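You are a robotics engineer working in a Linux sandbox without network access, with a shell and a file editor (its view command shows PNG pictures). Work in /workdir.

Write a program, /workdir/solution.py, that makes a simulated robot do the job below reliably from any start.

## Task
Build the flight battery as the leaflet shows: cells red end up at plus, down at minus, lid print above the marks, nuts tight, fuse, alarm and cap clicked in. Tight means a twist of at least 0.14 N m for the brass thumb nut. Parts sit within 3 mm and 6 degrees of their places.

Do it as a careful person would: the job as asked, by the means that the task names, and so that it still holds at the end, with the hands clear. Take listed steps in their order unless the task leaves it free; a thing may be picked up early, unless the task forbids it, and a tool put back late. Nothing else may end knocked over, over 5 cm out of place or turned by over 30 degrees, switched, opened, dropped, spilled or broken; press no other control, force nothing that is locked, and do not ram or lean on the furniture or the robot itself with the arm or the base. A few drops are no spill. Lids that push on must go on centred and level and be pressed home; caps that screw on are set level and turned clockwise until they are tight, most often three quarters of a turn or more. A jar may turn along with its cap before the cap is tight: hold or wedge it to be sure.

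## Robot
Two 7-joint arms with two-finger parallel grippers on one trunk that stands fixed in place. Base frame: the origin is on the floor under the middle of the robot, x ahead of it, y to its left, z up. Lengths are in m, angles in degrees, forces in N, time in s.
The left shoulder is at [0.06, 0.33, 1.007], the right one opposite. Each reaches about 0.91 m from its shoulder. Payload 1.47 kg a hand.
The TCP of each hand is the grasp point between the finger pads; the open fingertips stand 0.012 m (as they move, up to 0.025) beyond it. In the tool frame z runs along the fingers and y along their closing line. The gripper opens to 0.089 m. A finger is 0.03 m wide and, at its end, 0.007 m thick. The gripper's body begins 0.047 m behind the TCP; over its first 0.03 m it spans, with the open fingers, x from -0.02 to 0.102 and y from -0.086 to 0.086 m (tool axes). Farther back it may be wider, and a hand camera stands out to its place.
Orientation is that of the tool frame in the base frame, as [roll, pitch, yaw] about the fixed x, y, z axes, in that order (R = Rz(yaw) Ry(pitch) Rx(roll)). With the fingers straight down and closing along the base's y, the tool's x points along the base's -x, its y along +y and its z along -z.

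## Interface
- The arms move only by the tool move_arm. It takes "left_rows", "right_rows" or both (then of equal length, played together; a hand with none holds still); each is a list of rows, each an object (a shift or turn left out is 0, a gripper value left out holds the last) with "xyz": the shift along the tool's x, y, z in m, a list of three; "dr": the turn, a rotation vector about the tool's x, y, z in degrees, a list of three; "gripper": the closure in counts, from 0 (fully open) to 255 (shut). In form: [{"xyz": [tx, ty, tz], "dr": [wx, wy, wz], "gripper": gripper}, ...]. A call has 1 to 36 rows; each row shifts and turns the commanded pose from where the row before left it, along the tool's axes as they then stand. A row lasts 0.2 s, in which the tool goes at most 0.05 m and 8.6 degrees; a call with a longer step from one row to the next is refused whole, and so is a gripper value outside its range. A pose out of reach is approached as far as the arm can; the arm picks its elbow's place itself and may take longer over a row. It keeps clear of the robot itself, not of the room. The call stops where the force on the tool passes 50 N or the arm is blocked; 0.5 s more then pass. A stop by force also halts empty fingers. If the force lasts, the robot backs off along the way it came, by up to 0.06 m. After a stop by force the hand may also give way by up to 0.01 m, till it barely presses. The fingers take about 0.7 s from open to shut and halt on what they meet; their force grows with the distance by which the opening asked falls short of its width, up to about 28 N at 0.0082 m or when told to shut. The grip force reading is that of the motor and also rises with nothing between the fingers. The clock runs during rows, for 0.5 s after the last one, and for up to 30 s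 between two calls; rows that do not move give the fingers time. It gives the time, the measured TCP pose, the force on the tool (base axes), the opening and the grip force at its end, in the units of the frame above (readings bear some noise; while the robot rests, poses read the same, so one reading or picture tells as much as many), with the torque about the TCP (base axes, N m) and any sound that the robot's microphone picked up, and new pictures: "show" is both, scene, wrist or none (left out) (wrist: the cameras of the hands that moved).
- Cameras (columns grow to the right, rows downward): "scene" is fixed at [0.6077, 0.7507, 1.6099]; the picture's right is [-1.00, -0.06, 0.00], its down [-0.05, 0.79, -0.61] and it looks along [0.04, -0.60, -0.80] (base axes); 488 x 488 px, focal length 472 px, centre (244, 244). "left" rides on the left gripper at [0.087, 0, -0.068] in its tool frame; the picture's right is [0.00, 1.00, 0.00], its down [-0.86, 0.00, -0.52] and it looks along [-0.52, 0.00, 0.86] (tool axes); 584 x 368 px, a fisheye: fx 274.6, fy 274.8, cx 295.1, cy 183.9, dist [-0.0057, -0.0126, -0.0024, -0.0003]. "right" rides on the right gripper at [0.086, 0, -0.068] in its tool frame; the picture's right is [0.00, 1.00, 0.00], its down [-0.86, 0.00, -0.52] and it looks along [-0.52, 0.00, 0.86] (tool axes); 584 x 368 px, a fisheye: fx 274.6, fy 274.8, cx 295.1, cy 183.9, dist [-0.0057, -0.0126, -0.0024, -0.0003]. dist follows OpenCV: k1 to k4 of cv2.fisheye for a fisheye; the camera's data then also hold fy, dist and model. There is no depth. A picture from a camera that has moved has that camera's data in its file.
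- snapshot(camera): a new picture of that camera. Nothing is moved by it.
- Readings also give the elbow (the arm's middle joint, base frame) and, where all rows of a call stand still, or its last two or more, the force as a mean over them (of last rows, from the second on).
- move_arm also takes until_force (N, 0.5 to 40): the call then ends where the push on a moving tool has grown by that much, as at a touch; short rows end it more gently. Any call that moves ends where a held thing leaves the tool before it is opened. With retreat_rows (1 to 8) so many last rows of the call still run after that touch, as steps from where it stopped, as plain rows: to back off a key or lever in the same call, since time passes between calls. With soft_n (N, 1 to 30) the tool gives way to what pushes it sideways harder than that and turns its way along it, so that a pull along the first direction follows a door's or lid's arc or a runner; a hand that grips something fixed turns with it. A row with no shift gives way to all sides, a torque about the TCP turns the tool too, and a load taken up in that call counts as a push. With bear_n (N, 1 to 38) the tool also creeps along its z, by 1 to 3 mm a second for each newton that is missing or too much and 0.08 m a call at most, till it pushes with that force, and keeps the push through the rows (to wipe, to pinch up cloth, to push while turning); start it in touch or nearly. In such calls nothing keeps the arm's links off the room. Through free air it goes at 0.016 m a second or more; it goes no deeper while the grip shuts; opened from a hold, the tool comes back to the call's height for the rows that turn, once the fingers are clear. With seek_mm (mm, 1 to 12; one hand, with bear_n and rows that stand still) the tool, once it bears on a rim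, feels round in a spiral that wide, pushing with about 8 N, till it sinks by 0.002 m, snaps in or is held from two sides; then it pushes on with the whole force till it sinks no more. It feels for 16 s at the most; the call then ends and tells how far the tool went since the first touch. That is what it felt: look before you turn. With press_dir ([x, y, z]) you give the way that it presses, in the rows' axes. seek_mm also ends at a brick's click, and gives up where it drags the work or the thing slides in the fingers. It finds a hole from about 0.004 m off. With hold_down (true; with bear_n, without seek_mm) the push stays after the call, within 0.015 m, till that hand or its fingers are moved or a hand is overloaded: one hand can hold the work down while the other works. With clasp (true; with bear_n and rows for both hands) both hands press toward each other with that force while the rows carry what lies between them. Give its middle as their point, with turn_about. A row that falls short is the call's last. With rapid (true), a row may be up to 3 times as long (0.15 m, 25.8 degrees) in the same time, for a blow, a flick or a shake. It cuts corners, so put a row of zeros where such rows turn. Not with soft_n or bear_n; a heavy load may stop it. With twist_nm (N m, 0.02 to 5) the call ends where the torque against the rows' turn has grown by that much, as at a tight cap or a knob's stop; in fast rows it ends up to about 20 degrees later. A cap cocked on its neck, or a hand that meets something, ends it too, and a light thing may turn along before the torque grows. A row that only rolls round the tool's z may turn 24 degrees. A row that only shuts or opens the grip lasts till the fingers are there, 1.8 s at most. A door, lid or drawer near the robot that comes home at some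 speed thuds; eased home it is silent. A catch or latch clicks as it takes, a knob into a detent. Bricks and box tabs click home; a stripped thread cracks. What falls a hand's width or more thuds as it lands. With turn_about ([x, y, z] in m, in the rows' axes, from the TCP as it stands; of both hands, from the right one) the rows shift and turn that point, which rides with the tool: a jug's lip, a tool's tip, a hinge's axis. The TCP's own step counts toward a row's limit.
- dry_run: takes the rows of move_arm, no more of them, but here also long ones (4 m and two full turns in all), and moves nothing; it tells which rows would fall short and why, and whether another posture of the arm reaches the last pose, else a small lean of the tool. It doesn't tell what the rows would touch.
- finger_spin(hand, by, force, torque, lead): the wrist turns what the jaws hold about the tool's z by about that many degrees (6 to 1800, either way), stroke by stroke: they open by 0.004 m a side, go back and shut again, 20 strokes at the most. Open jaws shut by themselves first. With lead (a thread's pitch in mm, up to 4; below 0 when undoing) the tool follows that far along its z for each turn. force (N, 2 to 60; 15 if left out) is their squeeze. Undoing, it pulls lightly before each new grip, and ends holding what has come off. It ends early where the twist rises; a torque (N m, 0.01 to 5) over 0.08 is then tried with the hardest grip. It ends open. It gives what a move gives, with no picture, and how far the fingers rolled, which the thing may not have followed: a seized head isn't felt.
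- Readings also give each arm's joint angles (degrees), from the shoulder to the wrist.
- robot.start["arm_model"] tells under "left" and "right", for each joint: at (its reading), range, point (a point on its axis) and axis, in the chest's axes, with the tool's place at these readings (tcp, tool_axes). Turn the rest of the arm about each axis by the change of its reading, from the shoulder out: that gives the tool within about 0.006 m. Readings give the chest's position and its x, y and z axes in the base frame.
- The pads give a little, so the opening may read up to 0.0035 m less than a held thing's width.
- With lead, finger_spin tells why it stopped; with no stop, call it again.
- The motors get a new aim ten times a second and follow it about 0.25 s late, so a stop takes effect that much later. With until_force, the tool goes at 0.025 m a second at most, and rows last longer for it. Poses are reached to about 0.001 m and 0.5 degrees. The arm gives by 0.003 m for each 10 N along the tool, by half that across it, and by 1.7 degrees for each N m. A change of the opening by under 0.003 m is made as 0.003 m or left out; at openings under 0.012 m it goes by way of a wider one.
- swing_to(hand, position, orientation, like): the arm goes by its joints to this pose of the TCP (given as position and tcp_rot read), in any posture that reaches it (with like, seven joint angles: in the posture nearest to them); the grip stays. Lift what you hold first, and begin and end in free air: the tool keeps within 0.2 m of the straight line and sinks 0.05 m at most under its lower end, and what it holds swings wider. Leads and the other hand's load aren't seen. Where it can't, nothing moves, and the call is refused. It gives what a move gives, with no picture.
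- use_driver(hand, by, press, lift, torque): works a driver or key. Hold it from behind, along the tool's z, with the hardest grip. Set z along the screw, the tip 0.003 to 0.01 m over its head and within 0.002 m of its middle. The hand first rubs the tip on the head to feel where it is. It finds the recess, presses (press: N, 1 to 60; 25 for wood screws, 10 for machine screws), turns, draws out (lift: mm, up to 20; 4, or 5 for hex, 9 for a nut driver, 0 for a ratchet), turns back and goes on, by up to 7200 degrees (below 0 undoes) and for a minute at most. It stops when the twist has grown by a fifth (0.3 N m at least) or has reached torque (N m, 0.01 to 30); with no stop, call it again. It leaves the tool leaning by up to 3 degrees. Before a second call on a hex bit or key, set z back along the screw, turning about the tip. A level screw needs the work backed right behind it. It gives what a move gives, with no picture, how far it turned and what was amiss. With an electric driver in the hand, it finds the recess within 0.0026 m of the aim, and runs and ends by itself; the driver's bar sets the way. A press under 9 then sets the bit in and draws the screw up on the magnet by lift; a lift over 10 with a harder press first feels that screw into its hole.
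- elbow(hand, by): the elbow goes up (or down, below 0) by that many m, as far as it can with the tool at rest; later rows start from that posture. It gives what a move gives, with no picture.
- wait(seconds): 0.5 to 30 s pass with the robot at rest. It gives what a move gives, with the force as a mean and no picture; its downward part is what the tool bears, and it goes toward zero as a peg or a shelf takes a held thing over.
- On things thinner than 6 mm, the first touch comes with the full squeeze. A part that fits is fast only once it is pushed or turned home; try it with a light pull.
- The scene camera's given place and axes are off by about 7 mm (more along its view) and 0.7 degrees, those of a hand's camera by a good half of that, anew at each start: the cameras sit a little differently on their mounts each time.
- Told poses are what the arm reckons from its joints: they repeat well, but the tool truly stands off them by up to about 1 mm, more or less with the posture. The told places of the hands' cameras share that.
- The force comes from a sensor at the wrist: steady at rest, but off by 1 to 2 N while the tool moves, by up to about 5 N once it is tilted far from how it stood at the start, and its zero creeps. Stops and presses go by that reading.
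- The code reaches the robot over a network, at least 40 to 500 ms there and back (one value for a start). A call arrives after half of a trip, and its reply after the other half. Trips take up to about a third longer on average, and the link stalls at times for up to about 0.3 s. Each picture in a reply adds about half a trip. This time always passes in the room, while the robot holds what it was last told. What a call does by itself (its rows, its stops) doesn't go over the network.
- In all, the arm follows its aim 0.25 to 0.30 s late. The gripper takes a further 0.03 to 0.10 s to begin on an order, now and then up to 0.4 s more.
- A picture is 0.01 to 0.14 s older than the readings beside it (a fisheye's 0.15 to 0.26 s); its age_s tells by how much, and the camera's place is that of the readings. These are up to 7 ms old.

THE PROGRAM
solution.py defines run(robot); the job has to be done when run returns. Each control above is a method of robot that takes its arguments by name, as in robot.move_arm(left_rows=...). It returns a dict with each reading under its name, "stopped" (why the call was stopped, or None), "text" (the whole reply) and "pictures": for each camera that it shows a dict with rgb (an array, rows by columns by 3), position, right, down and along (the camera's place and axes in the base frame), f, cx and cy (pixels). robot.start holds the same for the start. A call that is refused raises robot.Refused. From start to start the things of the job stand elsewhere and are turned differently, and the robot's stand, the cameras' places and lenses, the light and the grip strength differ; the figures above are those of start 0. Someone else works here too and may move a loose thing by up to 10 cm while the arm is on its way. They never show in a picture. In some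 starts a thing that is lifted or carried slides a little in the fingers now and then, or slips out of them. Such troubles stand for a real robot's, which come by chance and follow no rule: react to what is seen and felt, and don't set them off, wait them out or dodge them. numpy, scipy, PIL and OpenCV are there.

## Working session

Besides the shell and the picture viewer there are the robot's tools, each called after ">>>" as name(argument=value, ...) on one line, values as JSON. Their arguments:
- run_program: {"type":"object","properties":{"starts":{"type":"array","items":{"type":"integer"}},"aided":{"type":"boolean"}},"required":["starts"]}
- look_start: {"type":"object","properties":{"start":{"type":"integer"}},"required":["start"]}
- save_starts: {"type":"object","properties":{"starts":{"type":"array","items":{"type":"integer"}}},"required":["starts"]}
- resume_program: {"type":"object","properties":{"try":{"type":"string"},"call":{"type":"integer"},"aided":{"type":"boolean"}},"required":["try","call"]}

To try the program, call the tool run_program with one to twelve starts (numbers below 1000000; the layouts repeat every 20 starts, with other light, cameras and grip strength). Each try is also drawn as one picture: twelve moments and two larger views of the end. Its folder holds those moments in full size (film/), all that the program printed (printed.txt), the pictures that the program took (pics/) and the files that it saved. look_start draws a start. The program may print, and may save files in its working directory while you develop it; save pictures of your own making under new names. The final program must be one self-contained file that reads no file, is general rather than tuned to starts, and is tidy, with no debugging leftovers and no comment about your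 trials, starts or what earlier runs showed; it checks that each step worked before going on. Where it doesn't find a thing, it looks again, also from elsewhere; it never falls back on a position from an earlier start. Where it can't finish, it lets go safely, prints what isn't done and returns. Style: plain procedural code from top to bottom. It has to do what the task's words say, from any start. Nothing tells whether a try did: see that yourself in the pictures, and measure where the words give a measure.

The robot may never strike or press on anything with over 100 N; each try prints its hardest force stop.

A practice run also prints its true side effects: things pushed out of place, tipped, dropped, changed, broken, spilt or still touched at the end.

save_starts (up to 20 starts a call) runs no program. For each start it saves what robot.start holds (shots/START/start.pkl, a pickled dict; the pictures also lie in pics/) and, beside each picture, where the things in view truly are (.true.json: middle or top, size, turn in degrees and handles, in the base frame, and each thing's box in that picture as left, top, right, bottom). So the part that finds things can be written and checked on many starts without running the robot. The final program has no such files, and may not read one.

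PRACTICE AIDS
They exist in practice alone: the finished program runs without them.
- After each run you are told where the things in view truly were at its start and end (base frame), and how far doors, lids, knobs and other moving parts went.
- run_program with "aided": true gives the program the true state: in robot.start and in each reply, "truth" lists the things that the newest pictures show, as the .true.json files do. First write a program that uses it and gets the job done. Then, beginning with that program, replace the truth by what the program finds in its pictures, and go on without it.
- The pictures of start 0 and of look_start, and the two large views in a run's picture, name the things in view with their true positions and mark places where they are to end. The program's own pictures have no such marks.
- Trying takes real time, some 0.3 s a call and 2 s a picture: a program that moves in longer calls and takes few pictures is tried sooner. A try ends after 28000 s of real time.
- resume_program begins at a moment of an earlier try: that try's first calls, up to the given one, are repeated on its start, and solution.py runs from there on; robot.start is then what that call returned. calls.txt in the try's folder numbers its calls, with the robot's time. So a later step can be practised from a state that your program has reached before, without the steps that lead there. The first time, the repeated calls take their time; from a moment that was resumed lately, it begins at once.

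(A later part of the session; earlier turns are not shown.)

```bash
cd /workdir/dev/src; cat c_vision.py
```

```text
# ---------------------------------------------------------------- pictures

# Against the table's grey: log red/green, log blue/green, their spreads, least and most brightness.
COLOURS = {
    "table": (0.0, 0.0, 0.04, 0.05, 0.76, 1.15), "wood": (0.21, -0.36, 0.04, 0.08, 0.65, 1.55),
    "orange": (0.5, -0.53, 0.09, 0.14, 0.4, 1.8), "red": (1.0, -0.1, 0.2, 0.12, 0.65, 1.7),
    "brass": (0.26, -0.88, 0.06, 0.17, 0.55, 1.3), "yellow": (0.26, -1.08, 0.05, 0.2, 1.15, 2.0),
    "lime": (0.02, -0.56, 0.05, 0.13, 0.6, 1.8), "green": (-0.6, -0.58, 0.15, 0.11, 0.5, 1.4),
    "blue": (-0.4, 0.35, 0.17, 0.11, 0.45, 1.5), "slate": (0.0, 0.02, 0.05, 0.06, 0.25, 0.68),
    "black": (0.0, -0.01, 0.06, 0.08, 0.0, 0.45), "steel": (0.0, 0.0, 0.06, 0.07, 1.12, 2.0),
    "white": (0.04, -0.06, 0.06, 0.07, 1.1, 2.2),
}
NAMES = list(COLOURS)
WORTH = 120  # edge points err alike, so a body counts for no more than this many in one picture
CROSS = cv2.getStructuringElement(cv2.MORPH_CROSS, (3, 3))


def project(view, points):
    """Pixels of points given in the camera's frame."""
    x, y, z = points[..., 0], points[..., 1], points[..., 2]
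    fx, fy, cx, cy, *dist = view["lens"]
    off = np.sqrt(x * x + y * y) + 1e-9
    angle = np.arctan2(off, z)
    square = angle * angle
    scale = angle / off * (1 + square * (dist[0] + square * (dist[1] + square * (dist[2] + square * dist[3]))))
    return np.stack([cx + fx * x * scale, cy + fy * y * scale], -1).astype(points.dtype)


def pixels_of(view, points):
    return project(view, carry(inverse(view["camera"]), points))


def in_picture(view, pixels, border=4):
    limit = np.array(view["rgb"].shape[1::-1]) - 1 - border
    return (((pixels > border) & (pixels < limit)).all(-1)
            & (np.linalg.norm(pixels - view["lens"][2:4], axis=-1) < view["lens"][0] - border))


def sample(image, pixels, how=cv2.INTER_LINEAR):
    return cv2.remap(image, np.asarray(pixels, np.float32), None, how)


@lru_cache(maxsize=None)
def coarse_rays(lens, size):
    """The rays of a picture at half its size, in the camera's frame."""
    rows, columns = np.mgrid[0.5:size[0]:2, 0.5:size[1]:2]
    x, y = (columns - lens[2]) / lens[0], (rows - lens[3]) / lens[1]
    angle = off = np.hypot(x, y) + 1e-9
    for _ in range(8):
        angle = off / np.polyval([*lens[:3:-1], 1], angle ** 2)
    return np.dstack([x / off * np.sin(angle), y / off * np.sin(angle), np.cos(angle)]).astype(np.float32)


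def hand_thing(hand):
    return {"kind": "hand", "shape": hand_shape(round(readings[hand + "_gripper_width"] / MM)), "pose": tool(hand)}


def tool(hand):
    rotation = Rotation.from_euler("xyz", readings[hand + "_tcp_rot"], degrees=True).as_matrix()
    return frame(readings[hand + "_position"], rotation)


def view_from(hand, picture):
    axes = Rotation.from_matrix(np.transpose([picture["right"], picture["down"], picture["along"]])).as_matrix()
    own = hand_thing(hand)
    own["shape"] = {**own["shape"], "blocks": own["shape"]["blocks"][:-4]}
    return {"rgb": np.asarray(picture["rgb"]), "hands": [own, hand_thing(OTHER[hand])], "hand": hand,
            "width": readings[hand + "_gripper_width"],
            "lens": tuple(map(float, (picture["f"], picture["fy"], picture["cx"], picture["cy"], *picture["dist"]))),
            "camera": frame(picture["position"], axes) @ mounts.get(hand, np.eye(4))}


def table_grey(view):
    """The colour of the bare table, from the plain pixels whose rays end on it."""
    rays = coarse_rays(view["lens"], view["rgb"].shape[:2]) @ view["camera"][:3, :3].T
    spots = view["camera"][:3, 3] + rays * (TABLE - view["camera"][2, 3]) / np.minimum(rays[..., 2:], -1e-3)
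    rgb = view["rgb"][::2, ::2].astype(np.float32)
    plain = (np.abs(spots[..., :2] - (0.7, 0)) < (0.2, 0.6)).all(-1) & (np.ptp(rgb, axis=2) < 0.25 * rgb.max(2))
    plain &= rgb[..., 1] > 0.6 * np.percentile(rgb[..., 1], 70)
    if plain.mean() > 0.08:
        whites[view["hand"]] = np.median(rgb[plain], axis=0)
    return whites.get(view["hand"], np.full(3, 110, np.float32))


def likeness(view):
    """For each colour, how like it each pixel is, from 0 to 255."""
    if "likeness" not in view:
        rgb = cv2.GaussianBlur(view["rgb"].astype(np.float32), (0, 0), 0.6) / table_grey(view)
        red, green, blue = np.log(np.moveaxis(rgb, 2, 0) + 0.1)
        light = np.log(rgb.max(2) + 0.01)
        layers = []
        for warm, cool, warm_spread, cool_spread, least, most in COLOURS.values():
            beyond = np.clip(light, float(np.log(least + 0.01)), float(np.log(most))) - light
            square = ((red - green - warm) / warm_spread) ** 2 + ((blue - green - cool) / cool_spread) ** 2
            layers.append((255 / (1 + (square + (beyond / 0.06) ** 2) / 8) ** 4).astype(np.uint8))
        view["likeness"] = np.array(layers)
    return view["likeness"]


def paint(view, thing):
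    """Adds a thing to what a picture is expected to show."""
    eye, shape = inverse(thing["pose"]) @ view["camera"], thing["shape"]
    points = carry(inverse(eye), shape["edges"][0])
    pixels = project(view, points[points[:, 2] > 0]) / 2
    if len(pixels):
        (left, top), (right, bottom) = np.maximum([pixels.min(0) - 2, pixels.max(0) + 3], 0).astype(int)
        rays, label, depth = (image[top:bottom, left:right] for image in (
            coarse_rays(view["lens"], view["rgb"].shape[:2]), view["label"], view["depth"]))
        far, found = (a.reshape(depth.shape) for a in
                      cast(shape["blocks"], eye[:3, 3], rays.reshape(-1, 3) @ eye[:3, :3].T))
        nearer = far < depth
        depth[nearer] = (far + 0.02 * (found == 0) * (thing["kind"] in BOARDS))[nearer]
        label[nearer] = np.array([NAMES.index(b["colour"]) if b["colour"] != "hole" else 0
                                  for b in shape["blocks"]])[found[nearer]]


def expect(views, known):
    """Sets what the pictures should show with only the known things there."""
    for view in views:
        inside = in_picture(view, project(view, coarse_rays(view["lens"], view["rgb"].shape[:2])))
        view["label"], view["depth"] = np.zeros(inside.shape, np.uint8), np.float32(2) * inside
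        for thing in known + view["hands"]:
            paint(view, thing)


def evidence(view, colours):
    """How much better each colour explains the pixels than the known things do, and those things' distances."""
    like = likeness(view)
    label, depth = (cv2.resize(view[name], like.shape[:0:-1], interpolation=cv2.INTER_NEAREST)
                    for name in ("label", "depth"))
    known = np.maximum(np.take_along_axis(like, label[None], 0)[0], like[0]).astype(np.float32)
    gains = []
    for colour in colours:
        own, rival = like[NAMES.index(colour)], known if colour == "wood" else np.maximum(known, like[1]) + 3
        gain = (own - rival) / (own + rival + 5)
        # Blur takes about a pixel off each coloured patch.
        gains.append(gain if colour in ("slate", "black", "wood") else cv2.dilate(gain, CROSS))
    return gains, depth


# ---------------------------------------------------------------- finding parts by their colours

def blocked(eye, points, others):
    """Which points the other things hide from the eye."""
    rays, far = unit(points - eye), np.linalg.norm(points - eye, axis=1)
    hidden = np.zeros(len(points), bool)
    for other in others:
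        offset, back = middle_of(other) - eye, inverse(other["pose"])
        near = np.linalg.norm(offset - rays * np.clip(rays @ offset, 0, far)[:, None], axis=1)
        near = near < other["shape"]["radius"]
        if near.any():
            depth = cast(other["shape"]["blocks"], carry(back, eye), rays[near] @ back[:3, :3].T)[0]
            hidden[near] |= depth < far[near] - MM
    return hidden


def likely_spots(kind, views, count, near=None, within=None):
    """The places over the table where a kind's colour shows unexplained in most pictures."""
    shape = shape_of(kind)
    colour = KEY_COLOURS.get(kind, shape["blocks"][0]["colour"])
    step = 4 * MM
    plan = np.moveaxis(np.mgrid[0.46:0.925:step, -0.66:0.66:step], 0, -1).astype(np.float32)
    allowed = True if near is None else np.linalg.norm(plan - near[:2], axis=-1) < within
    heights = {"cell": (13, 40), "panel": (6, 52), "base": (20,)}.get(kind, (5, 10, 15))
    points = np.stack([np.dstack([plan, np.full(plan.shape[:2], TABLE + h * MM, np.float32)]) for h in heights])
    total, seen = np.zeros((2,) + points.shape[:-1], np.float32)
    for view in views:
        (gain,), depth = evidence(view, [colour])
        for layer, spots in enumerate(carry(inverse(view["camera"]).astype(np.float32), points)):
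            pixels = project(view, spots)
            visible = sample(depth, pixels, cv2.INTER_NEAREST) > np.linalg.norm(spots, axis=-1)
            total[layer] += sample(gain, pixels) * visible
            seen[layer] += visible
    blur = np.clip(0.3 * shape["radius"] / step, 1, 14) if kind != "cell" else 1.5
    strength = np.maximum(total / (seen + 0.5), 0)
    strength = ndimage.gaussian_filter(strength, (0, blur, blur)) * allowed
    peaks = np.argwhere((strength == ndimage.maximum_filter(strength, (3, 5, 5))) & (strength > 0.1 * strength.max()))
    return [points[tuple(peak)] for peak in sorted(peaks, key=lambda peak: -strength[tuple(peak)])[:count]]


def views_of(views, spot, radius):
    """The nearest few pictures that show a place."""
    usable = [view for view in views if in_picture(view, pixels_of(view, spot), -radius / 2 / MM)]
    return sorted(usable, key=lambda view: np.linalg.norm(view["camera"][:3, 3] - spot))[:4]


def scorer(shape, usable, spot):
    """A function that gives, for poses near the spot, the picture area explained and the area shown."""
    colours, starts = np.unique(shape["colours"], return_index=True)
    layers = [evidence(view, colours) for view in usable]

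    def score(poses):
        explained, shown = np.zeros((2, len(poses)))
        for view, (gains, depth) in zip(usable, layers):
            seen = (inverse(view["camera"]) @ poses).astype(np.float32)
            points = shape["points"] @ seen[:, :3, :3].transpose(0, 2, 1) + seen[:, None, :3, 3]
            middles = seen[:, :3, :3] @ shape["middle"] + seen[:, :3, 3]
            sights = (-np.einsum("nij,ni->nj", seen[:, :3, :3], middles) @ SIGHTS.T).argmax(1)
            pixels, far = project(view, points), np.sqrt(np.einsum("...i,...i", points, points))
            areas = shape["areas"][sights] * (sample(depth, pixels, cv2.INTER_NEAREST) > far - 2 * MM)
            areas *= (float(np.linalg.norm(view["camera"][:3, 3] - spot)) / far) ** 2
            for gain, first, last in zip(gains, starts, [*starts[1:], None]):
                explained += (sample(gain, pixels[:, first:last]) * areas[:, first:last]).sum(1)
            shown += areas.sum(1)
        return explained / max(len(usable), 1), shown / max(len(usable), 1)
    return score


def height_of(shape, poses):
    """How far each pose holds a body above the table and the boards; below 0 where it sinks in."""
    points = shape["corners"] @ poses[..., :3, :3].swapaxes(-1, -2) + poses[..., None, :3, 3]
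    heights = points[..., 2] - TABLE
    for board in things:
        if board["kind"] in BOARDS and board["shape"] is not shape:
            plate = distance_to(board["shape"]["blocks"][0], carry(inverse(board["pose"]), points))
            heights = np.minimum(heights, plate)
    return heights.min(-1)


def climb(shape, merit, poses, steps, free=(1, 1, 1, 1, 1, 1)):
    """Improves each pose by trial steps along and about its axes; gives the poses best first."""
    levers = np.sqrt((shape["half"] ** 2).sum() - shape["half"] ** 2)
    moves = np.diag(np.r_[1, 1, 1, 1.3 / levers])[np.array(free, bool)]
    pivot, rows = frame(shape["middle"]), np.arange(len(poses))
    merits = merit(poses)
    for step in steps:
        trials = poses[:, None] @ (pivot @ twisted(np.r_[moves, -moves] * step) @ inverse(pivot))
        found = merit(trials.reshape(-1, 4, 4)).reshape(len(poses), -1)
        ahead, behind = np.hsplit(found, 2)
        bend = np.maximum(2 * merits[:, None] - ahead - behind, 1e-6)
        joint = poses @ pivot @ twisted(np.clip((ahead - behind) / 2 / bend, -1, 1) @ moves * step) @ inverse(pivot)
        trials = np.concatenate([trials, joint[:, None], poses[:, None]], 1)
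        found = np.c_[found, merit(joint), merits]
        poses, merits = trials[rows, found.argmax(1)], found.max(1)
    return poses[np.argsort(-merits)]


def ways_up(kind):
    """Directions in a part's frame that may point up as it lies."""
    if kind in (*BOARDS, "base"):
        return [Z]
    if kind in ("cell", "nut"):
        return [turn(Y, angle) @ Z for angle in range(0, 181, 30)]
    ups = [up for up in product((-1, 0, 1), repeat=3) if any(up) and (up[1], up[0]) >= (0, 0)]
    if kind in ("lid", "grid", "panel"):
        return [np.array(up, float) for up in (*ups, (0, -1, 0)) if np.abs(up).sum() == 1 and not up[0]]
    return unit(np.array(ups, float))


def sameness(kind, one, other):
    """How far apart two poses of a part are, in m, where turns that leave it as it looks don't count."""
    shape = shape_of(kind)
    axes = [Z] if kind in ("cell", "nut") else [X, Y] if kind == "panel" else [X, Z]
    cosines = [(one[:3, :3] @ axis) @ (other[:3, :3] @ axis) for axis in axes]
    cosines = [c if axis is Z or kind in (*BOARDS, "base", "lid") else abs(c) for c, axis in zip(cosines, axes)]
    apart = np.linalg.norm(carry(one, shape["middle"]) - carry(other, shape["middle"]))
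    return apart + np.arccos(np.clip(min(cosines), -1, 1)) * shape["radius"]


def distinct(kind, poses, count):
    kept = []
    for pose in poses:
        if len(kept) < count and all(sameness(kind, pose, other) > 5 * MM for other in kept):
            kept.append(pose)
    return np.array(kept)


def flipped(shape, pose, axis, degrees):
    return pose @ frame(shape["middle"], turn(axis, degrees)) @ frame(-shape["middle"])


def thing_near(kind, views, spot):
    """The resting thing near the spot that explains the pictures' colours and edges best."""
    shape = shape_of(kind)
    views = views_of(views, spot, shape["radius"])
    score = scorer(shape, views, spot)
    planar, long = kind in (*BOARDS, "base"), shape["radius"] > 0.06
    free = (1, 1, 0, 0, 0, 1) if planar else (1, 1, 1, 1, 1, kind not in ("cell", "nut"))

    def merit(poses):
        height = 0 if planar else height_of(shape, poses) / MM
        return score(poses)[0] - 0.03 * np.maximum(-height - 1, 0) - 0.025 * np.clip(height - 1.5, 0, 8)

    seeds = []
    for up in ways_up(kind):
        poses = np.array([frame(spot, turn(Z, yaw) @ turn_onto(up, Z)) for yaw in range(0, 360, 12)])
        poses = poses @ frame(-shape["middle"])
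        poses[:, 2, 3] += TABLE + (0 if planar else 4 * MM) - carry(poses[0], shape["edges"][0])[:, 2].min()
        merits = merit(poses)
        peaks = np.flatnonzero((merits >= np.roll(merits, 1)) & (merits >= np.roll(merits, -1)))
        seeds += list(poses[peaks[np.argsort(-merits[peaks])[:4 if planar else 2]]])
    step = np.clip(0.15 * shape["radius"], 2.5 * MM, 12 * MM)
    poses = distinct(kind, climb(shape, merit, np.array(seeds), step * np.array([1, 1, 0.7]), free), 7)
    poses = climb(shape, merit, poses, np.geomspace(0.7 * step, 1.2 * MM, 6), free)
    if long:
        variants = [poses[0] @ frame(X * shift * MM) for shift in (-50, -25, 25, 50)]
    else:
        variants = [flipped(shape, poses[0], *way) for way in ((Z, 180), (X, 180), (Y, 90), (Y, -90))]
    poses = climb(shape, merit, np.r_[poses, variants], np.array([3, 2, 1.5, 1, 0.7, 0.5]) * MM, free)
    poses = distinct(kind, poses, 3 if planar else 6)
    doubt = spread((8, 8, 0.3), (0.2, 0.2, 4)) if planar else spread(3, 8)
    reaches = (12, 9, 6, 4, 3, 2) if long else (4, 3, 2, 1.5)

    def sharpened(pose):
        thing = new_thing(kind, pose)
        (good, count), = measure([thing], views, [doubt], reaches=reaches)
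        (explained,), (shown,) = score(thing["pose"][None])
        upright = thing["pose"][2, 2] > 0.96
        return {**thing, "match": explained / (shown + 0.05), "fit": good / (count + 10), "edges": count,
                "merit": merit(thing["pose"][None])[0] + 0.1 * upright}

    merits = merit(poses)
    found = [sharpened(pose) for pose in poses[merits >= merits[0] - 0.25]]
    if kind in (*BOARDS, "lid"):
        found += [sharpened(flipped(shape, thing["pose"], Z, 180)) for thing in found[:2]]
    most = max(thing["edges"] for thing in found) + 10
    for thing in found:
        thing["merit"] += (2 * thing["fit"] - 0.8) * thing["edges"] / most
    return max(found, key=lambda thing: thing["merit"])


def search(kind, views, near=None, within=None, tries=3):
    """The best unexplained thing of a kind in the pictures, or None."""
    found = []
    for spot in likely_spots(kind, views, tries, near, within):
        thing = thing_near(kind, views, spot)
        if thing["match"] > 0.55 and thing["fit"] > 0.7:
            return thing
        if thing["match"] > 0.2 and thing["fit"] > 0.25:
            found.append(thing)
    return max(found, key=lambda thing: thing["merit"], default=None)


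# ---------------------------------------------------------------- measuring by edges

def edge_lines(view, camera, points, tangents):
    """For edge points in the base frame: their pixels, the picture's directions across them, and how many
    pixels they go that way as they move along each axis."""
    back = inverse(camera)
    pixels = project(view, carry(back, points))
    slopes = np.stack([project(view, carry(back, points + 1e-5 * axis)) - pixels for axis in (X, Y, Z)], -1) / 1e-5
    across = unit(np.einsum("nij,nj->ni", slopes, tangents))[:, ::-1] * (-1, 1)
    return pixels, across, np.einsum("ni,nij->nj", across, slopes)


def rises(view, pixels, across, steps):
    """How the colour changes at steps across each edge point."""
    line = pixels[:, None] + across[:, None] * np.r_[steps[0] - 0.5, steps, steps[-1] + 0.5][:, None]
    corner = np.clip(line.min((0, 1)) - 5, 0, np.array(view["rgb"].shape[1::-1]) - 8).astype(int)
    right, bottom = np.maximum(line.max((0, 1)) + 6, corner + 8).astype(int)
    image = cv2.GaussianBlur(view["rgb"][corner[1]:bottom, corner[0]:right].astype(np.float32), (0, 0), 0.6)
    along = across[:, None, ::-1] * (1, -1)
    profile = sum(sample(image, line - corner + side * along, cv2.INTER_CUBIC) for side in (-0.7, 0.7)) / 2
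    return profile[:, 2:] - profile[:, :-2]


def likely_offsets(view, thing, eye, points, lines, reach):
    """The edge points' offsets under the one shift of a thing that puts its colours on the right sides of them."""
    pixels, across, slopes = lines
    steps, back, blocks = np.arange(-reach - 4, reach + 4.1, 0.5), inverse(thing["pose"]), thing["shape"]["blocks"]
    names = np.array([NAMES.index(block["colour"]) if block["colour"] != "hole" else -1 for block in blocks] + [-1])
    sides = [names[cast(blocks, carry(back, eye), unit(points + side * unit(slopes) - eye) @ back[:3, :3].T)[1]]
             for side in (-0.6 * MM, 0.6 * MM)]
    votes = 0.06 * np.sqrt(np.minimum(np.linalg.norm(rises(view, pixels, across, steps), axis=2), 60))
    for sign, colours in zip((-1, 1), sides):
        for colour in set(colours[(sides[0] != sides[1]) & (colours >= 0)]):
            rows = (colours == colour) & (sides[0] != sides[1])
            like = sample(likeness(view)[colour], pixels[rows, None] + across[rows, None] * steps[:, None])
            like = np.minimum(like / 80, 1)
            votes[rows] += sign * ndimage.correlate1d(like, np.sign(np.arange(-8, 9)) / 8, mode="nearest")
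    shifts = np.mgrid[-7:8, -7:8, -7:8].reshape(3, -1) / 7
    shifts = shifts[:, np.linalg.norm(shifts, axis=0) <= 1]
    offsets = np.clip(slopes @ shifts * reach / np.median(np.linalg.norm(slopes, axis=1)), -reach - 4, reach + 4)
    met = np.take_along_axis(votes, np.round(2 * (offsets - steps[0])).astype(int), 1).mean(0)
    return offsets[:, (met - 0.04 * (shifts ** 2).sum(0)).argmax()]


def edge_offsets(view, lines, reach, likely=0, outward=None):
    """How many pixels across each edge point the picture's edge lies, and the weight of that. With outward,
    only steps from dark to light that way count."""
    pixels, across, slopes = lines
    pixels, steps = pixels + across * np.reshape(likely, (-1, 1)), np.arange(-reach - 0.5, reach + 0.6, 0.5)
    rise = rises(view, pixels, across, steps)
    if outward is None:
        rise = np.linalg.norm(rise, axis=2)
    else:
        rise = np.maximum(rise.sum(2) * np.sign((slopes * outward).sum(1))[:, None], 0)
    before, at, after, steps = rise[:, :-2], rise[:, 1:-1], rise[:, 2:], steps[1:-1]
    merit = np.sqrt(at) * (at >= before) * (at >= after) * np.exp(-(steps / reach) ** 2)
    peak = np.arange(len(pixels)), merit.argmax(1)
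    offsets = steps[peak[1]] + ((before - after) / 4 / np.minimum(before - 2 * at + after, -1e-6))[peak]
    weights = np.clip((at[peak] - 3) / 15, 0, 1) * (merit[peak] > 0) * in_picture(view, pixels, reach + 3)
    return likely + offsets, weights / (1 + (4 * offsets / reach) ** 2) * (2 / reach) ** 2


def twist_terms(pose, points, slopes):
    """The slopes with a twist of the pose that carries the points."""
    local = slopes @ pose[:3, :3]
    return np.c_[local, np.cross(carry(inverse(pose), points), local)]


def visible_edges(thing, eye, others):
    points, tangents = outline_samples(thing["shape"], carry(inverse(thing["pose"]), eye))
    points, tangents = carry(thing["pose"], points), tangents @ thing["pose"][:3, :3].T
    keep = ~blocked(eye, points, [thing]) & (np.abs((unit(points - eye) * tangents).sum(1)) < 0.95)
    points, tangents = points[keep], tangents[keep]
    aside = unit(np.cross(tangents, points - eye)) * 0.8 * MM
    keep = ~blocked(eye, np.r_[points + aside, points - aside], others).reshape(2, -1).any(0)
    return points[keep], tangents[keep]


def measure(targets, views, doubts, view_doubts=None, reaches=(4, 3, 2, 2, 1.5), axes=None, hidden_by=None):
    """Fits the targets' poses to the pictures' edges, each camera being free to shift a little. A doubt is
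    a target's spread along and about the given axes, else the base's. Gives how many edges fit, of how many."""
    origins = [frame(middle_of(thing), rotation) for thing, rotation in zip(targets, axes or [np.eye(3)] * len(targets))]
    offsets_of = [inverse(origin) @ thing["pose"] for origin, thing in zip(origins, targets)]
    origins += [view["camera"] for view in views]
    stiffness = np.concatenate([*doubts, *(view_doubts or [spread(0.4, 0.1)] * len(views))]) ** -2.0
    twists = np.zeros((len(origins), 6))
    for reach in reaches:
        poses = origins @ twisted(twists)
        matrix, pull = np.diag(stiffness), -stiffness * twists.ravel()
        fits = np.zeros((len(targets), 2))
        for (i, thing), (j, view) in product(enumerate(targets), enumerate(views, len(targets))):
            points, tangents = visible_edges(thing, poses[j][:3, 3], (hidden_by or all_but(thing)) + view["hands"])
            inside = in_picture(view, project(view, carry(inverse(poses[j]), points)), 6)
            points, tangents = points[inside], tangents[inside]
            if len(points):
                lines = edge_lines(view, poses[j], points, tangents)
                likely = likely_offsets(view, thing, poses[j][:3, 3], points, lines, reach) if reach > 4 else 0
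                offsets, weights = edge_offsets(view, lines, min(reach, 4), likely)
                fits[i] += ((weights > 0.05) & (np.abs(offsets) < 0.8)).sum(), len(points)
                weights = weights * WORTH / (WORTH + len(points))
                terms = np.c_[twist_terms(poses[i], points, lines[2]), -twist_terms(poses[j], points, lines[2])]
                columns = np.r_[6 * i:6 * i + 6, 6 * j:6 * j + 6]
                matrix[np.ix_(columns, columns)] += terms.T @ (terms * weights[:, None])
                pull[columns] += terms.T @ (weights * offsets)
        twists += np.linalg.solve(matrix, pull).reshape(-1, 6)
        for thing, origin, twist, offset in zip(targets, origins, twists, offsets_of):
            thing["pose"] = origin @ twisted(twist) @ offset
    return fits


def calibrate(hand, views):
    """Finds how a camera sits on its mount from the outline of its own fingers at several openings."""
    stiffness, twist = spread(3.5, 0.25) ** -2.0, np.zeros(6)
    for reach in (28, 20, 14, 10, 6, 4, 3, 2, 2, 1.5, 1.5):
        matrix, pull, fits = np.diag(stiffness), -stiffness * twist, []
        for view in views:
            blocks, pose, camera = finger_blocks(view["width"]), view["hands"][0]["pose"], view["camera"] @ twisted(twist)
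            points, tangents = edge_samples(blocks, MM)
            eye = carry(inverse(pose), camera[:3, 3])
            aside = unit(np.cross(tangents, points - eye)) * 0.5 * MM
            one, other = (cast(blocks, eye, unit(points + side * aside - eye))[1] >= 0 for side in (-1, 1))
            keep = (one != other) & (points[:, 2] > tip_at(view["width"]) - 24 * MM)
            outward = (aside * np.where(one, 1, -1)[:, None])[keep] @ pose[:3, :3].T
            points, tangents = carry(pose, points[keep]), tangents[keep] @ pose[:3, :3].T
            lines = edge_lines(view, camera, points, tangents)
            offsets, weights = edge_offsets(view, lines, reach, outward=outward)
            terms = -twist_terms(camera, points, lines[2])
            matrix += terms.T @ (terms * weights[:, None])
            pull += terms.T @ (weights * offsets)
            fits += list((weights > 0.05) & (np.abs(offsets) < 0.8))
        twist += np.linalg.solve(matrix, pull)
    if np.mean(fits) > 0.6:
        mounts[hand] = twisted(twist)
    return hand in mounts
```

```bash
cd /workdir/dev/src; cat d_motion.py e_grasps.py
```

```text
# ---------------------------------------------------------------- the arms

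def joints(hand):
    return np.array(readings[hand + "_joint angles"], float)


def shoulder(hand):
    return np.add(readings["chest position"], readings["arm_model"][hand]["point"][0])


def chain(hand, angles):
    """For rows of joint angles: the tool's poses, and a point on each joint's axis with that axis."""
    model = readings["arm_model"][hand]
    poses = np.tile(frame(readings["chest position"], np.transpose(readings["chest axes"])), (len(angles), 1, 1))
    axes, points = unit(np.array(model["axis"])), np.array(model["point"])
    turns = twisted(np.pad((angles - model["at"])[..., None] * DEGREE * axes, ((0, 0), (0, 0), (3, 0))))
    turns[..., :3, 3] = points - np.einsum("nkij,kj->nki", turns[..., :3, :3], points)
    pivots, directions = np.zeros((2, len(angles), 7, 3))
    for k in range(7):
        pivots[:, k], directions[:, k] = poses[:, :3] @ np.r_[points[k], 1], poses[:, :3, :3] @ axes[k]
        poses = poses @ turns[:, k]
    return poses @ frame(model["tcp"], np.transpose(model["tool_axes"])), pivots, directions


def stretch(hand, poses):
    """The share of its length that the arm needs for these tool poses."""
    along = poses[..., :3, 2]
    flange = poses[..., :3, 3] - 0.247 * along - shoulder(hand)
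    depth = (flange * along).sum(-1)
    return np.hypot(depth, np.linalg.norm(flange - depth[..., None] * along, axis=-1) - 0.076) / 0.649


def solve_joints(hand, poses, angles):
    """Joint angles for the poses from these first guesses, with the elbow up, and which of them succeeded."""
    limits = np.array(readings["arm_model"][hand]["range"]) + (7, -7)
    for step in range(32):
        reached, pivots, axes = chain(hand, angles)
        error = np.c_[poses[:, :3, 3] - reached[:, :3, 3],
                      0.2 * turn_vector(poses[:, :3, :3] @ reached[:, :3, :3].swapaxes(1, 2))]
        slopes = np.concatenate([np.cross(axes, reached[:, None, :3, 3] - pivots), 0.2 * axes], 2) * DEGREE
        wish = np.zeros_like(angles)
        if step < 22:
            wish[:, 2], wish[:, 6] = -0.4 * angles[:, 2], np.clip(angles[:, 6], -155, 155) - angles[:, 6]
        rest = error - np.einsum("nk,nki->ni", wish, slopes)
        change = wish + (slopes @ np.linalg.solve(slopes.swapaxes(1, 2) @ slopes + 3e-8 * np.eye(6), rest[..., None]))[..., 0]
        largest = np.abs(change).max(1, keepdims=True)
        if largest.max() < 0.05:
            break
        angles = np.clip(angles + change * 25 / np.maximum(largest, 25), *limits.T)
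    return angles, np.linalg.norm(error, axis=1) < MM


def posture(hand, pose):
    """An easy posture for a tool pose, or None."""
    if stretch(hand, pose) > 0.992:
        return None
    out = pose[:3, 3] - 0.247 * pose[:3, 2] - shoulder(hand)
    heading = np.arctan2(out[1], out[0]) / DEGREE * readings["arm_model"][hand]["axis"][0][2]
    lean = np.arcsin(pose[:3, 2] @ unit(out * (1, 1, 0))) / DEGREE
    guess = np.array([heading, 15, 0, 95, 0, 70 - lean, 0])
    (reached,), _, (axes,) = chain(hand, guess[None])
    left = reached[:3, :3].T @ pose[:3, :3]
    roll = np.arctan2(left[1, 0] - left[0, 1], left[0, 0] + left[1, 1]) / DEGREE * np.sign(axes[6] @ reached[:3, 2])
    rolls = [roll] if abs(roll) < 120 else [roll, roll - 360 * np.sign(roll)]
    angles, solved = solve_joints(hand, np.array([pose] * len(rolls)),
                                  np.array([np.r_[guess[:6], np.clip(roll, -160, 160)] for roll in rolls]))
    return min(angles[solved], key=strain, default=None)


def strain(angles):
    """A cost for a posture that is twisted, stretched or near a joint's end."""
    return (abs(angles[2]) + max(abs(angles[4]) - 60, 0) + 2 * max(abs(angles[6]) - 140, 0)
            + max(50 - angles[3], 0) + max(angles[3] - 155, 0)) / 30


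def arm_balls(hand, angles):
    """Centres and radii of balls that cover an arm from its elbow to the gripper."""
    (pose,), (pivots,), _ = chain(hand, angles[None])
    centres = np.r_[np.linspace(pivots[3], pivots[5], 6), carry(pose, np.outer((-0.19, -0.25), Z))]
    return centres, np.array([0.075, 0.065, 0.06, 0.06, 0.06, 0.07, 0.05, 0.055])


# ---------------------------------------------------------------- keeping clear

def cloud_of(bodies):
    return np.concatenate([np.zeros((0, 3))] + [carry(body["pose"], body["shape"]["skin"]) for body in bodies])


def obstacles(hand, *left_out):
    """Points on all that a hand must keep off, the other arm included."""
    centres, radii = arm_balls(OTHER[hand], joints(OTHER[hand]))
    arm = (centres[:, None] + radii[:, None, None] * SIGHTS[::2]).reshape(-1, 3)
    held = holding[hand][:1] if hand in holding else ()
    return np.r_[cloud_of(all_but(*left_out, *held) + [hand_thing(OTHER[hand])]), arm]


def gap(shape, pose, cloud, enough=0.04):
    """The room between a body and a cloud of points, up to what is enough."""
    points = carry(inverse(pose), cloud)
    points = points[(np.abs(points - shape["middle"]) < shape["half"] + enough).all(1)]
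    return min([enough] + [distance_to(block, points).min() for block in shape["blocks"]
                           if len(points) and block["colour"] != "hole"])


def arm_gap(hand, angles, cloud):
    centres, radii = arm_balls(hand, angles)
    apart = np.sqrt(((cloud[::3, None] - centres) ** 2).sum(2).min(0))
    return (np.minimum(apart, centres[:, 2] - TABLE) - radii).min()


def room_at(hand, pose, cloud):
    """The room round a hand and what it holds at a tool pose."""
    bodies = [(hand_thing(hand)["shape"], pose)]
    if hand in holding:
        bodies.append((holding[hand][0]["shape"], pose @ holding[hand][1]))
    return min(min(gap(shape, at, cloud), height_of(shape, at)) for shape, at in bodies)


# ---------------------------------------------------------------- moving

def note(reply):
    """Takes in a reply's readings; what a hand holds goes along with it."""
    readings.update({name: value for name, value in reply.items() if name != "pictures"})
    for hand, (thing, in_hand) in holding.items():
        thing["pose"] = tool(hand) @ in_hand
    return reply


def rows_between(start, end, pace):
    twist = twist_between(start, end)
    count = int(max(np.linalg.norm(twist[:3]) / pace, np.linalg.norm(twist[3:]) / DEGREE / 7)) + 1
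    step = twist / count
    return [{"xyz": (step[:3] @ twisted(step * k)[:3, :3]).tolist(), "dr": (step[3:] / DEGREE).tolist()}
            for k in range(count)]


def move(robot, hand, *poses, pace=0.03, **guard):
    """Moves the tool straight through the poses; gives why it stopped early, or None."""
    path = [tool(hand), *poses]
    rows = [row for start, end in zip(path, poses) for row in rows_between(start, end, pace)]
    for first in range(0, len(rows), 36):
        stopped = note(robot.move_arm(**{hand + "_rows": rows[first:first + 36]}, **guard))["stopped"]
        if stopped:
            return stopped
    return None


def set_opening(robot, hand, width):
    counts = np.interp(-width / MM, (-88.8, -66.8, -44, -22.1, -12, 0), (0, 64, 128, 192, 220, 255))
    note(robot.move_arm(**{hand + "_rows": [{"gripper": round(counts)}]}))


def raised(hand, pose, height):
    """A pose that much higher, and nearer to the shoulder where the arm would be too short."""
    pose = shifted(pose, height * Z)
    inward = unit((shoulder(hand) - pose[:3, 3]) * (1, 1, 0))
    return shifted(pose, inward * min(height, 0.7 * max(stretch(hand, pose) - 0.97, 0)))


def straight_is_clear(hand, start, end, cloud, margin):
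    twist = twist_between(start, end)
    count = int(np.linalg.norm(twist[:3]) / 0.02 + np.linalg.norm(twist[3:]) / DEGREE / 8) + 1
    return all(room_at(hand, start @ twisted(twist * k / count), cloud) > margin for k in range(1, count))


def swing_is_clear(hand, start, end, cloud):
    count = int(np.abs(end - start).max() / 5) + 4
    path = np.linspace(start, end, count)
    return all(room_at(hand, pose, cloud) > 0.022 and arm_gap(hand, angles, cloud) > 0.005
               for angles, pose in zip(path, chain(hand, path)[0]))


def route(hand, goal):
    """A clear way to a pose: where to rise to, where to swing to and in which posture. None if there is none."""
    start, cloud = tool(hand), obstacles(hand)
    margin = min(room_at(hand, start, cloud), room_at(hand, goal, cloud), 0.012) - 3 * MM
    final = posture(hand, goal)
    if final is None:
        return None
    if (np.abs(final - joints(hand)).max() < 25 and np.linalg.norm(twist_between(start, goal)[3:]) < 25 * DEGREE
            and straight_is_clear(hand, start, goal, cloud, margin)):
        return start, None, None
    for rise, drop in sorted(product((0, 0.04, 0.09, 0.15, 0.22), repeat=2), key=lambda pair: sum(pair) + max(pair)):
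        ends = np.array([raised(hand, start, rise), raised(hand, goal, drop)])
        if min(room_at(hand, end, cloud) for end in ends) < 0.025:
            continue
        angles, solved = solve_joints(hand, ends, np.array([joints(hand), final]))
        if (solved.all() and swing_is_clear(hand, angles[0] if rise else joints(hand), angles[1], cloud)
                and straight_is_clear(hand, start, ends[0], cloud, margin)
                and straight_is_clear(hand, ends[1], goal, cloud, margin)):
            return ends[0], ends[1], angles[1]
    return None


def apart(one, other):
    return np.linalg.norm(one[:3, 3] - other[:3, 3])


def travel(robot, hand, goal, make_way=True):
    """Brings the tool to a pose through free air; the other arm steps aside if it has to."""
    way = route(hand, goal)
    if way is None:
        other = OTHER[hand]
        return (make_way and other not in holding and not is_parked(other) and park(robot, other)
                and travel(robot, hand, goal, False))
    rise, top, angles = way
    if apart(rise, tool(hand)) > MM and move(robot, hand, rise):
        return False
    if top is not None:
        euler = Rotation.from_matrix(top[:3, :3]).as_euler("xyz", degrees=True)
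        try:
            reply = robot.swing_to(hand=hand, position=top[:3, 3].tolist(), orientation=euler.tolist(),
                                   like=angles.tolist())
        except robot.Refused:
            return False
        if note(reply)["stopped"]:
            return False
    if (top is None or apart(top, goal) > MM) and move(robot, hand, goal):
        return False
    return apart(tool(hand), goal) < 4 * MM


def pointing(heading, lean, roll=0):
    """The fingers down and leaning toward a heading; with no roll the camera is on that side."""
    return turn(Z, heading) @ turn(Y, -lean) @ np.diag([1.0, -1, -1]) @ turn(Z, roll)


def parking(hand):
    return frame((0.42, 0.5 * np.sign(shoulder(hand)[1]), 1.0), pointing(0, 15))


def is_parked(hand):
    return apart(tool(hand), parking(hand)) < 0.02


def park(robot, hand):
    return is_parked(hand) or travel(robot, hand, parking(hand), False)


# ---------------------------------------------------------------- looking

CAMERA = frame((0.0865, 0, -0.068), np.transpose([(0, 1, 0), (-0.8556, 0, -0.5177), (-0.5177, 0, 0.8556)]))


def pictures(robot, *hands):
    """Fresh pictures from the hands' cameras, taken at rest."""
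    note(robot.wait(seconds=0.5))
    return [view_from(hand, robot.snapshot(camera=hand)["pictures"][hand]) for hand in hands]


def aimed(rotation, spot, distance, above=0):
    """The tool pose whose camera sees the spot at a distance, so many degrees above the picture's middle."""
    return frame(spot - rotation @ carry(CAMERA, turn(X, above) @ Z * distance), rotation)


def viewpoints(hand, spot, distance, wish, marks, others, reserved=()):
    """Tool poses with room, best first, from which the camera sees the marks past the other things.
    The wish gives the cost of each direction from the spot to the camera."""
    out = spot - shoulder(hand)
    ahead = np.arctan2(out[1], out[0]) / DEGREE
    rotations = [pointing(ahead, 0, roll) for roll in range(-150, 151, 30)]
    rotations += [pointing(ahead + side, lean, roll) for side in range(-80, 81, 20) for lean in (15, 30, 45, 60, 72)
                  for roll in (range(-150, 151, 30) if lean < 40 else (0, -40, 40))]
    choices = list(product(rotations, (1, 1.25, 1.6), (-5, 8, 20)))
    poses = np.array([aimed(rotation, spot, distance * scale, above) for rotation, scale, above in choices])
    eyes = (poses @ CAMERA)[:, :3, 3]
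    turning = np.linalg.norm(turn_vector(poses[:, :3, :3] @ tool(hand)[:3, :3].T), axis=1)
    costs = wish(unit(eyes - spot)) + 0.3 * turning + [3 * scale + abs(above - 8) / 40 for _, scale, above in choices]
    usable = np.flatnonzero((stretch(hand, poses) < 0.98) & (poses[:, 2, 3] > TABLE + 0.045))
    cloud, found = np.r_[obstacles(hand), cloud_of(reserved)], []
    for k in usable[np.argsort(costs[usable])]:
        while found and min(found)[0] <= costs[k]:
            yield poses[found.pop(found.index(min(found)))[1]]
        if room_at(hand, poses[k], cloud) > 0.025 and (hidden := blocked(eyes[k], marks, others).mean()) < 0.7:
            angles = posture(hand, poses[k])
            if angles is not None and strain(angles) < 2.5 and arm_gap(hand, angles, cloud) > 0.02:
                found.append((costs[k] + 3 * hidden + 0.3 * strain(angles), k))
    yield from (poses[k] for _, k in sorted(found))


def take_viewpoint(robot, hand, poses):
    return any(travel(robot, hand, pose, False) for _, pose in zip(range(5), poses))


# ---------------------------------------------------------------- choosing grips

def pinch(spot, axis, width, depth, cost=0.0, fitting=True):
    """A place where the pads may bear on a part, and how far up the pads it should lie."""
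    return {"spot": np.array(spot) * MM, "axis": axis, "width": width * MM, "depth": depth * MM,
            "cost": cost, "fitting": fitting}


PINCHES = {
    "base": [*[pinch((x, 0, 14), Y, 42, 5) for x in (-33, 33)], *[pinch((x, 0, 46), Y, 42, 7, 2) for x in (-87, 87)]],
    "cell": [pinch((0, 0, z), Y, 21, 7) for z in (8, 62)],
    "grid": [pinch((0, 0, 6), Y, 28, 4), *[pinch((x, 0, 19), X, 22, 5, 2, False) for x in (-88, 88)]],
    "link": [pinch((0, 0, 11.5), Y, 5.6, 4), pinch((0, 0, 10), X, 18, 3.5, 1), pinch((0, 0, 0.6), X, 42, 4, 3, False)],
    "panel": [pinch((0, 0, 83), Y, 3, 6)],
    "lid": [pinch((0, 0, 7), Y, 42, 5), pinch((SOCKETS["alarm"], 0, 17), X, 24, 2.2, 3, False)],
    "nut": [pinch((0, 0, 10), Y, 20, 5)],
    "fuse": [pinch((0, 0, 13), X, 29, 4, 0.3), pinch((0, 0, 13), Y, 8, 6), pinch((0, 0, 6.2), Z, 27.6, 3, 2, False)],
    "alarm": [pinch((0, 0, 13), X, 23.6, 5, 0.3), pinch((0, 0, 13), Y, 13.6, 6), pinch((0, 0, 7.6), Z, 27.6, 4, 2, False)],
    "cap": [pinch((0, 0, 10), X, 18.6, 4, 0.3), pinch((0, 0, 10), Y, 10, 6), pinch((0, 0, 4.5), Z, 23, 3.5, 2, False)],
}
# Where on the pad a pinch may lie: mm across it, the share of the pinch's depth, and a cost.
PAD_PLACES = [*[(across, share, abs(across + 1) / 12 + 1.5 * (1 - share))
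                for across in (-11.5, -7, 0, 5, 9) for share in (1, 0.6)],
              (-13.5, 0.6, 2), (11, 0.6, 2), (-14.5, 0.35, 2.8), (12, 0.35, 2.8)]


@lru_cache(maxsize=None)
def grips_of(kind):
    """All the tool's poses in a part's frame that put a pinch between the pads."""
    grips = []
    for hold, sign, angle, (across, share, cost) in product(PINCHES[kind], (1, -1), range(0, 360, 6), PAD_PLACES):
        along = turn(hold["axis"], angle) @ (Y if hold["axis"] is Z else -Z)
        rotation = np.c_[np.cross(sign * hold["axis"], along), sign * hold["axis"], along]
        position = hold["spot"] + rotation @ (-across * MM, 0, share * hold["depth"] - tip_at(hold["width"]))
        pose = frame(position, rotation)
        if gap(hand_shape(round(hold["width"] / MM) + 1), pose, shape_of(kind)["skin"], MM) > 0:
            grips.append({**hold, "kind": kind, "pose": pose, "cost": hold["cost"] + cost})
    return grips


def symmetries(kind):
    """The turns that leave a part as it is."""
    step = {"cell": 15, "nut": 15, "base": 360, "lid": 360}.get(kind, 180)
    return np.array([frame(rotation=turn(Z, angle)) for angle in range(0, 360, step)])


def pick_variants(thing):
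    """The poses in which a thing may be taken, with their costs. A panel also lets itself be taken askew."""
    pose, kind = thing["pose"], thing["kind"]
    if kind in ("cell", "nut"):
        pose = pose @ frame(rotation=turn(Z, np.degrees(np.arctan2(pose[2, 1], pose[2, 0])) if abs(pose[2, 2]) < 0.98
                                          else -np.degrees(np.arctan2(pose[1, 0], pose[0, 0])) * pose[2, 2]))
    elif kind == "panel" and pose[2, 2] < 0:
        pose = flipped(thing["shape"], pose, X, 180)
    spot, skews = PINCHES[kind][0]["spot"], range(-24, 25, 4) if kind == "panel" else [0]
    poses = [pose @ same @ frame(spot, turn(X, skew)) @ frame(-spot) for skew in skews for same in symmetries(kind)]
    return np.array(poses), np.repeat(np.abs(skews) / 5, len(symmetries(kind)))


def effort(hand, poses, width):
    """A first cost for tool poses, from their lean and reach; endless where a corner would be in the table."""
    tip = tip_at(width) / MM
    corners = np.array([(-15.5, 0, tip), (12.2, 0, tip), (15, 0, tip - 1.2), (118, 0, -56), (-63, 0, -78)]) * MM
    usable = ((poses[..., 2, :3] @ corners.T).min(-1) + poses[..., 2, 3] > TABLE) & (poses[..., 2, 2] < 0.05)
    costs, poses = np.full(usable.shape, np.inf), poses[usable]
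    lean = np.degrees(np.arccos(np.clip(-poses[:, 2, 2], -1, 1)))
    reach = np.maximum(stretch(hand, poses), stretch(hand, frame(0.07 * Z) @ poses))
    costs[usable] = np.where(reach < 0.988, (lean / 40) ** 1.5 + 20 * np.maximum(reach - 0.94, 0), np.inf)
    return costs


def way_out(pose):
    """The direction nearest to straight up in which open fingers leave what is between them."""
    return unit(Z - pose[2, 1] * pose[:3, 1])


def hand_room(width, pose, cloud, rises=(0,)):
    shape = hand_shape(round(width / MM))
    room = height_of(shape, pose)
    for rise in rises:
        if room > 0:
            room = min(room, gap(shape, shifted(pose, rise * way_out(pose)), cloud, 4 * MM))
    return room


def best_stand(hand, grip, poses, costs, cloud, parts, limit):
    """The cheapest of the tool poses that the hand reaches with room to open: its cost, index and opening.
    Each pose has the part's pose that goes with it."""
    best, skin = (limit, None, None), shape_of(grip["kind"])["skin"]
    order = np.argsort(costs)[:np.count_nonzero(costs < limit)][:120]
    order = order[height_of(hand_shape(round(grip["width"] / MM)), poses[order]) > 0.7 * MM] if len(order) else order
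    for k in order[:12]:
        if costs[k] >= best[0] or hand_room(grip["width"], poses[k], cloud) < 0.5 * MM:
            continue
        with_part = np.r_[cloud, carry(parts[k], skin)]
        rooms = [(hand_room(grip["width"] + 2 * play, poses[k], with_part, (0, 0.008, 0.02, 0.04)), play)
                 for play in np.array([8, 5, 2.5]) * MM]
        room, play = max(rooms, key=lambda pair: min(pair[0], 3 * MM) + 0.1 * pair[1])
        cost = costs[k] + 0.4 * max(3 - room / MM, 0)
        angles = posture(hand, poses[k]) if room > 0.7 * MM and cost < best[0] else None
        if angles is not None and cost + strain(angles) < best[0] and arm_gap(hand, angles, cloud) > 0.01:
            best = cost + strain(angles), k, grip["width"] + 2 * play
    return best


def plan_transfer(thing, goals, goal_costs, fitting):
    """The best hand and grip to take a thing and set it at one of the goals, or None."""
    starts, start_costs = pick_variants(thing)
    cloud, options = cloud_of(all_but(thing)), []
    for hand, grip in product(HANDS, grips_of(thing["kind"])):
        costs = effort(hand, starts @ grip["pose"], grip["width"]) + start_costs
        if costs.min() < np.inf and (grip["fitting"] or not fitting):
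            least = (effort(hand, goals @ grip["pose"], grip["width"]) + goal_costs).min()
            options.append((grip["cost"] + costs.min() + least, least, hand, grip, costs))
    best, plan = 40, None
    for bound, least, hand, grip, costs in sorted(options, key=lambda option: option[0]):
        if bound > best - 0.4:
            break
        pick_cost, start, opening = best_stand(hand, grip, starts @ grip["pose"], costs, cloud,
                                               [thing["pose"]] * len(starts), best - grip["cost"] - least)
        if start is not None:
            stands = goals @ grip["pose"]
            place_cost, goal, release = best_stand(hand, grip, stands, effort(hand, stands, grip["width"]) + goal_costs,
                                                   cloud, goals, best - grip["cost"] - pick_cost)
            if goal is not None:
                best = grip["cost"] + pick_cost + place_cost
                plan = {"hand": hand, "grip": grip, "pick": inverse(thing["pose"]) @ starts[start] @ grip["pose"],
                        "opening": opening, "goal": goals[goal], "release": release, "cost": best}
    return plan


def resting_places(thing, rotations, spots, margin, others):
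    """For each rotation and spot, the pose in which a thing rests there on the bare table or a bare board,
    and the room that it has, where that is over the margin."""
    shape, boards = thing["shape"], [other for other in others if other["kind"] in BOARDS]
    holders = cloud_of(boards)
    cloud = np.r_[cloud_of(other for other in others if other["kind"] not in BOARDS),
                  holders[holders[:, 2] > TABLE + 11 * MM]]
    for rotation, spot in product(rotations, spots):
        pose = frame((*spot, TABLE), rotation) @ frame(-shape["middle"])
        corners = carry(pose, shape["corners"])
        level = TABLE
        for board in boards:
            plate = board["shape"]["blocks"][0]
            beyond = (np.abs(carry(inverse(board["pose"]), corners)[:, :2]) - plate["half"][:2]).max(1)
            level += 2 * plate["half"][2] if beyond.max() < -5 * MM else 0 if beyond.min() > 8 * MM else np.nan
        pose = shifted(pose, (level - corners[:, 2].min()) * Z)
        if np.isfinite(level) and (room := gap(shape, pose, cloud, 0.07)) > margin:
            yield pose, room


def staging_goals(thing, pose, up):
    """Ways to let go of a thing so that it comes to rest as in this pose, turned any way, with their costs.
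    A side that should be up and is not had best point at the robot: a leaning hand can take it from there."""
    shape, goals, costs = thing["shape"], [], []
    middle = frame(carry(pose, shape["middle"]))
    turns = np.array([middle @ frame(rotation=turn(Z, yaw)) @ inverse(middle)
                      for yaw in range(0, 360, 180 if shape["radius"] > 0.06 else 20)])
    lean = {"link": 22, "nut": 12, "cell": 5}.get(thing["kind"], 0) * (pose[2, :3] @ up > 0.9)
    for axis, angle in [(X, 0), *product((X, Y), (-lean / 2, lean / 2, -lean, lean) if lean else ())]:
        leaning = flipped(shape, pose, axis, angle)
        for drop in (0, 3, 6):
            poses = turns @ shifted(leaning, (drop * MM - height_of(shape, leaning)) * Z)
            ups = poses[:, :3, :3] @ up
            goals += list(poses)
            costs += list(np.where(ups[:, 2] > 0.9, 1.5 * abs(angle) / max(lean, 1), 10 + 6 * (ups[:, 0] > -0.7)) + drop / 4)
    return goals, costs


def plan_staging(thing, up, avoid=None):
    """A plan to set a thing down near the robot with the wanted side up, or else on its side."""
    long, goals, costs = thing["shape"]["radius"] > 0.06, [], []
    spots = [spot for spot in product(np.arange(0.55, 0.72, 0.03), np.arange(-0.54, 0.55, 0.03))
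             if avoid is None or np.linalg.norm(spot - avoid[:2]) > 0.17]
    side = X if thing["kind"] in ("cell", "nut") else Y
    for rest in [up] if long or thing["pose"][2, :3] @ up > 0.8 else [up, side, -side]:
        rotations = [turn(Z, yaw) @ turn_onto(rest, Z) for yaw in ((70, 90, 110) if long else (0,))]
        places = sorted(resting_places(thing, rotations, spots, 0.012 if long else 0.025, all_but(thing)),
                        key=lambda place: 0.2 * apart(place[0], thing["pose"]) + 0.3 * abs(place[0][0, 3] - 0.57) - place[1])
        for pose, _ in places[:10:5]:
            more_goals, more_costs = staging_goals(thing, pose, up)
            goals, costs = goals + more_goals, costs + more_costs
    return plan_transfer(thing, np.array(goals), np.array(costs), False) if goals else None
```

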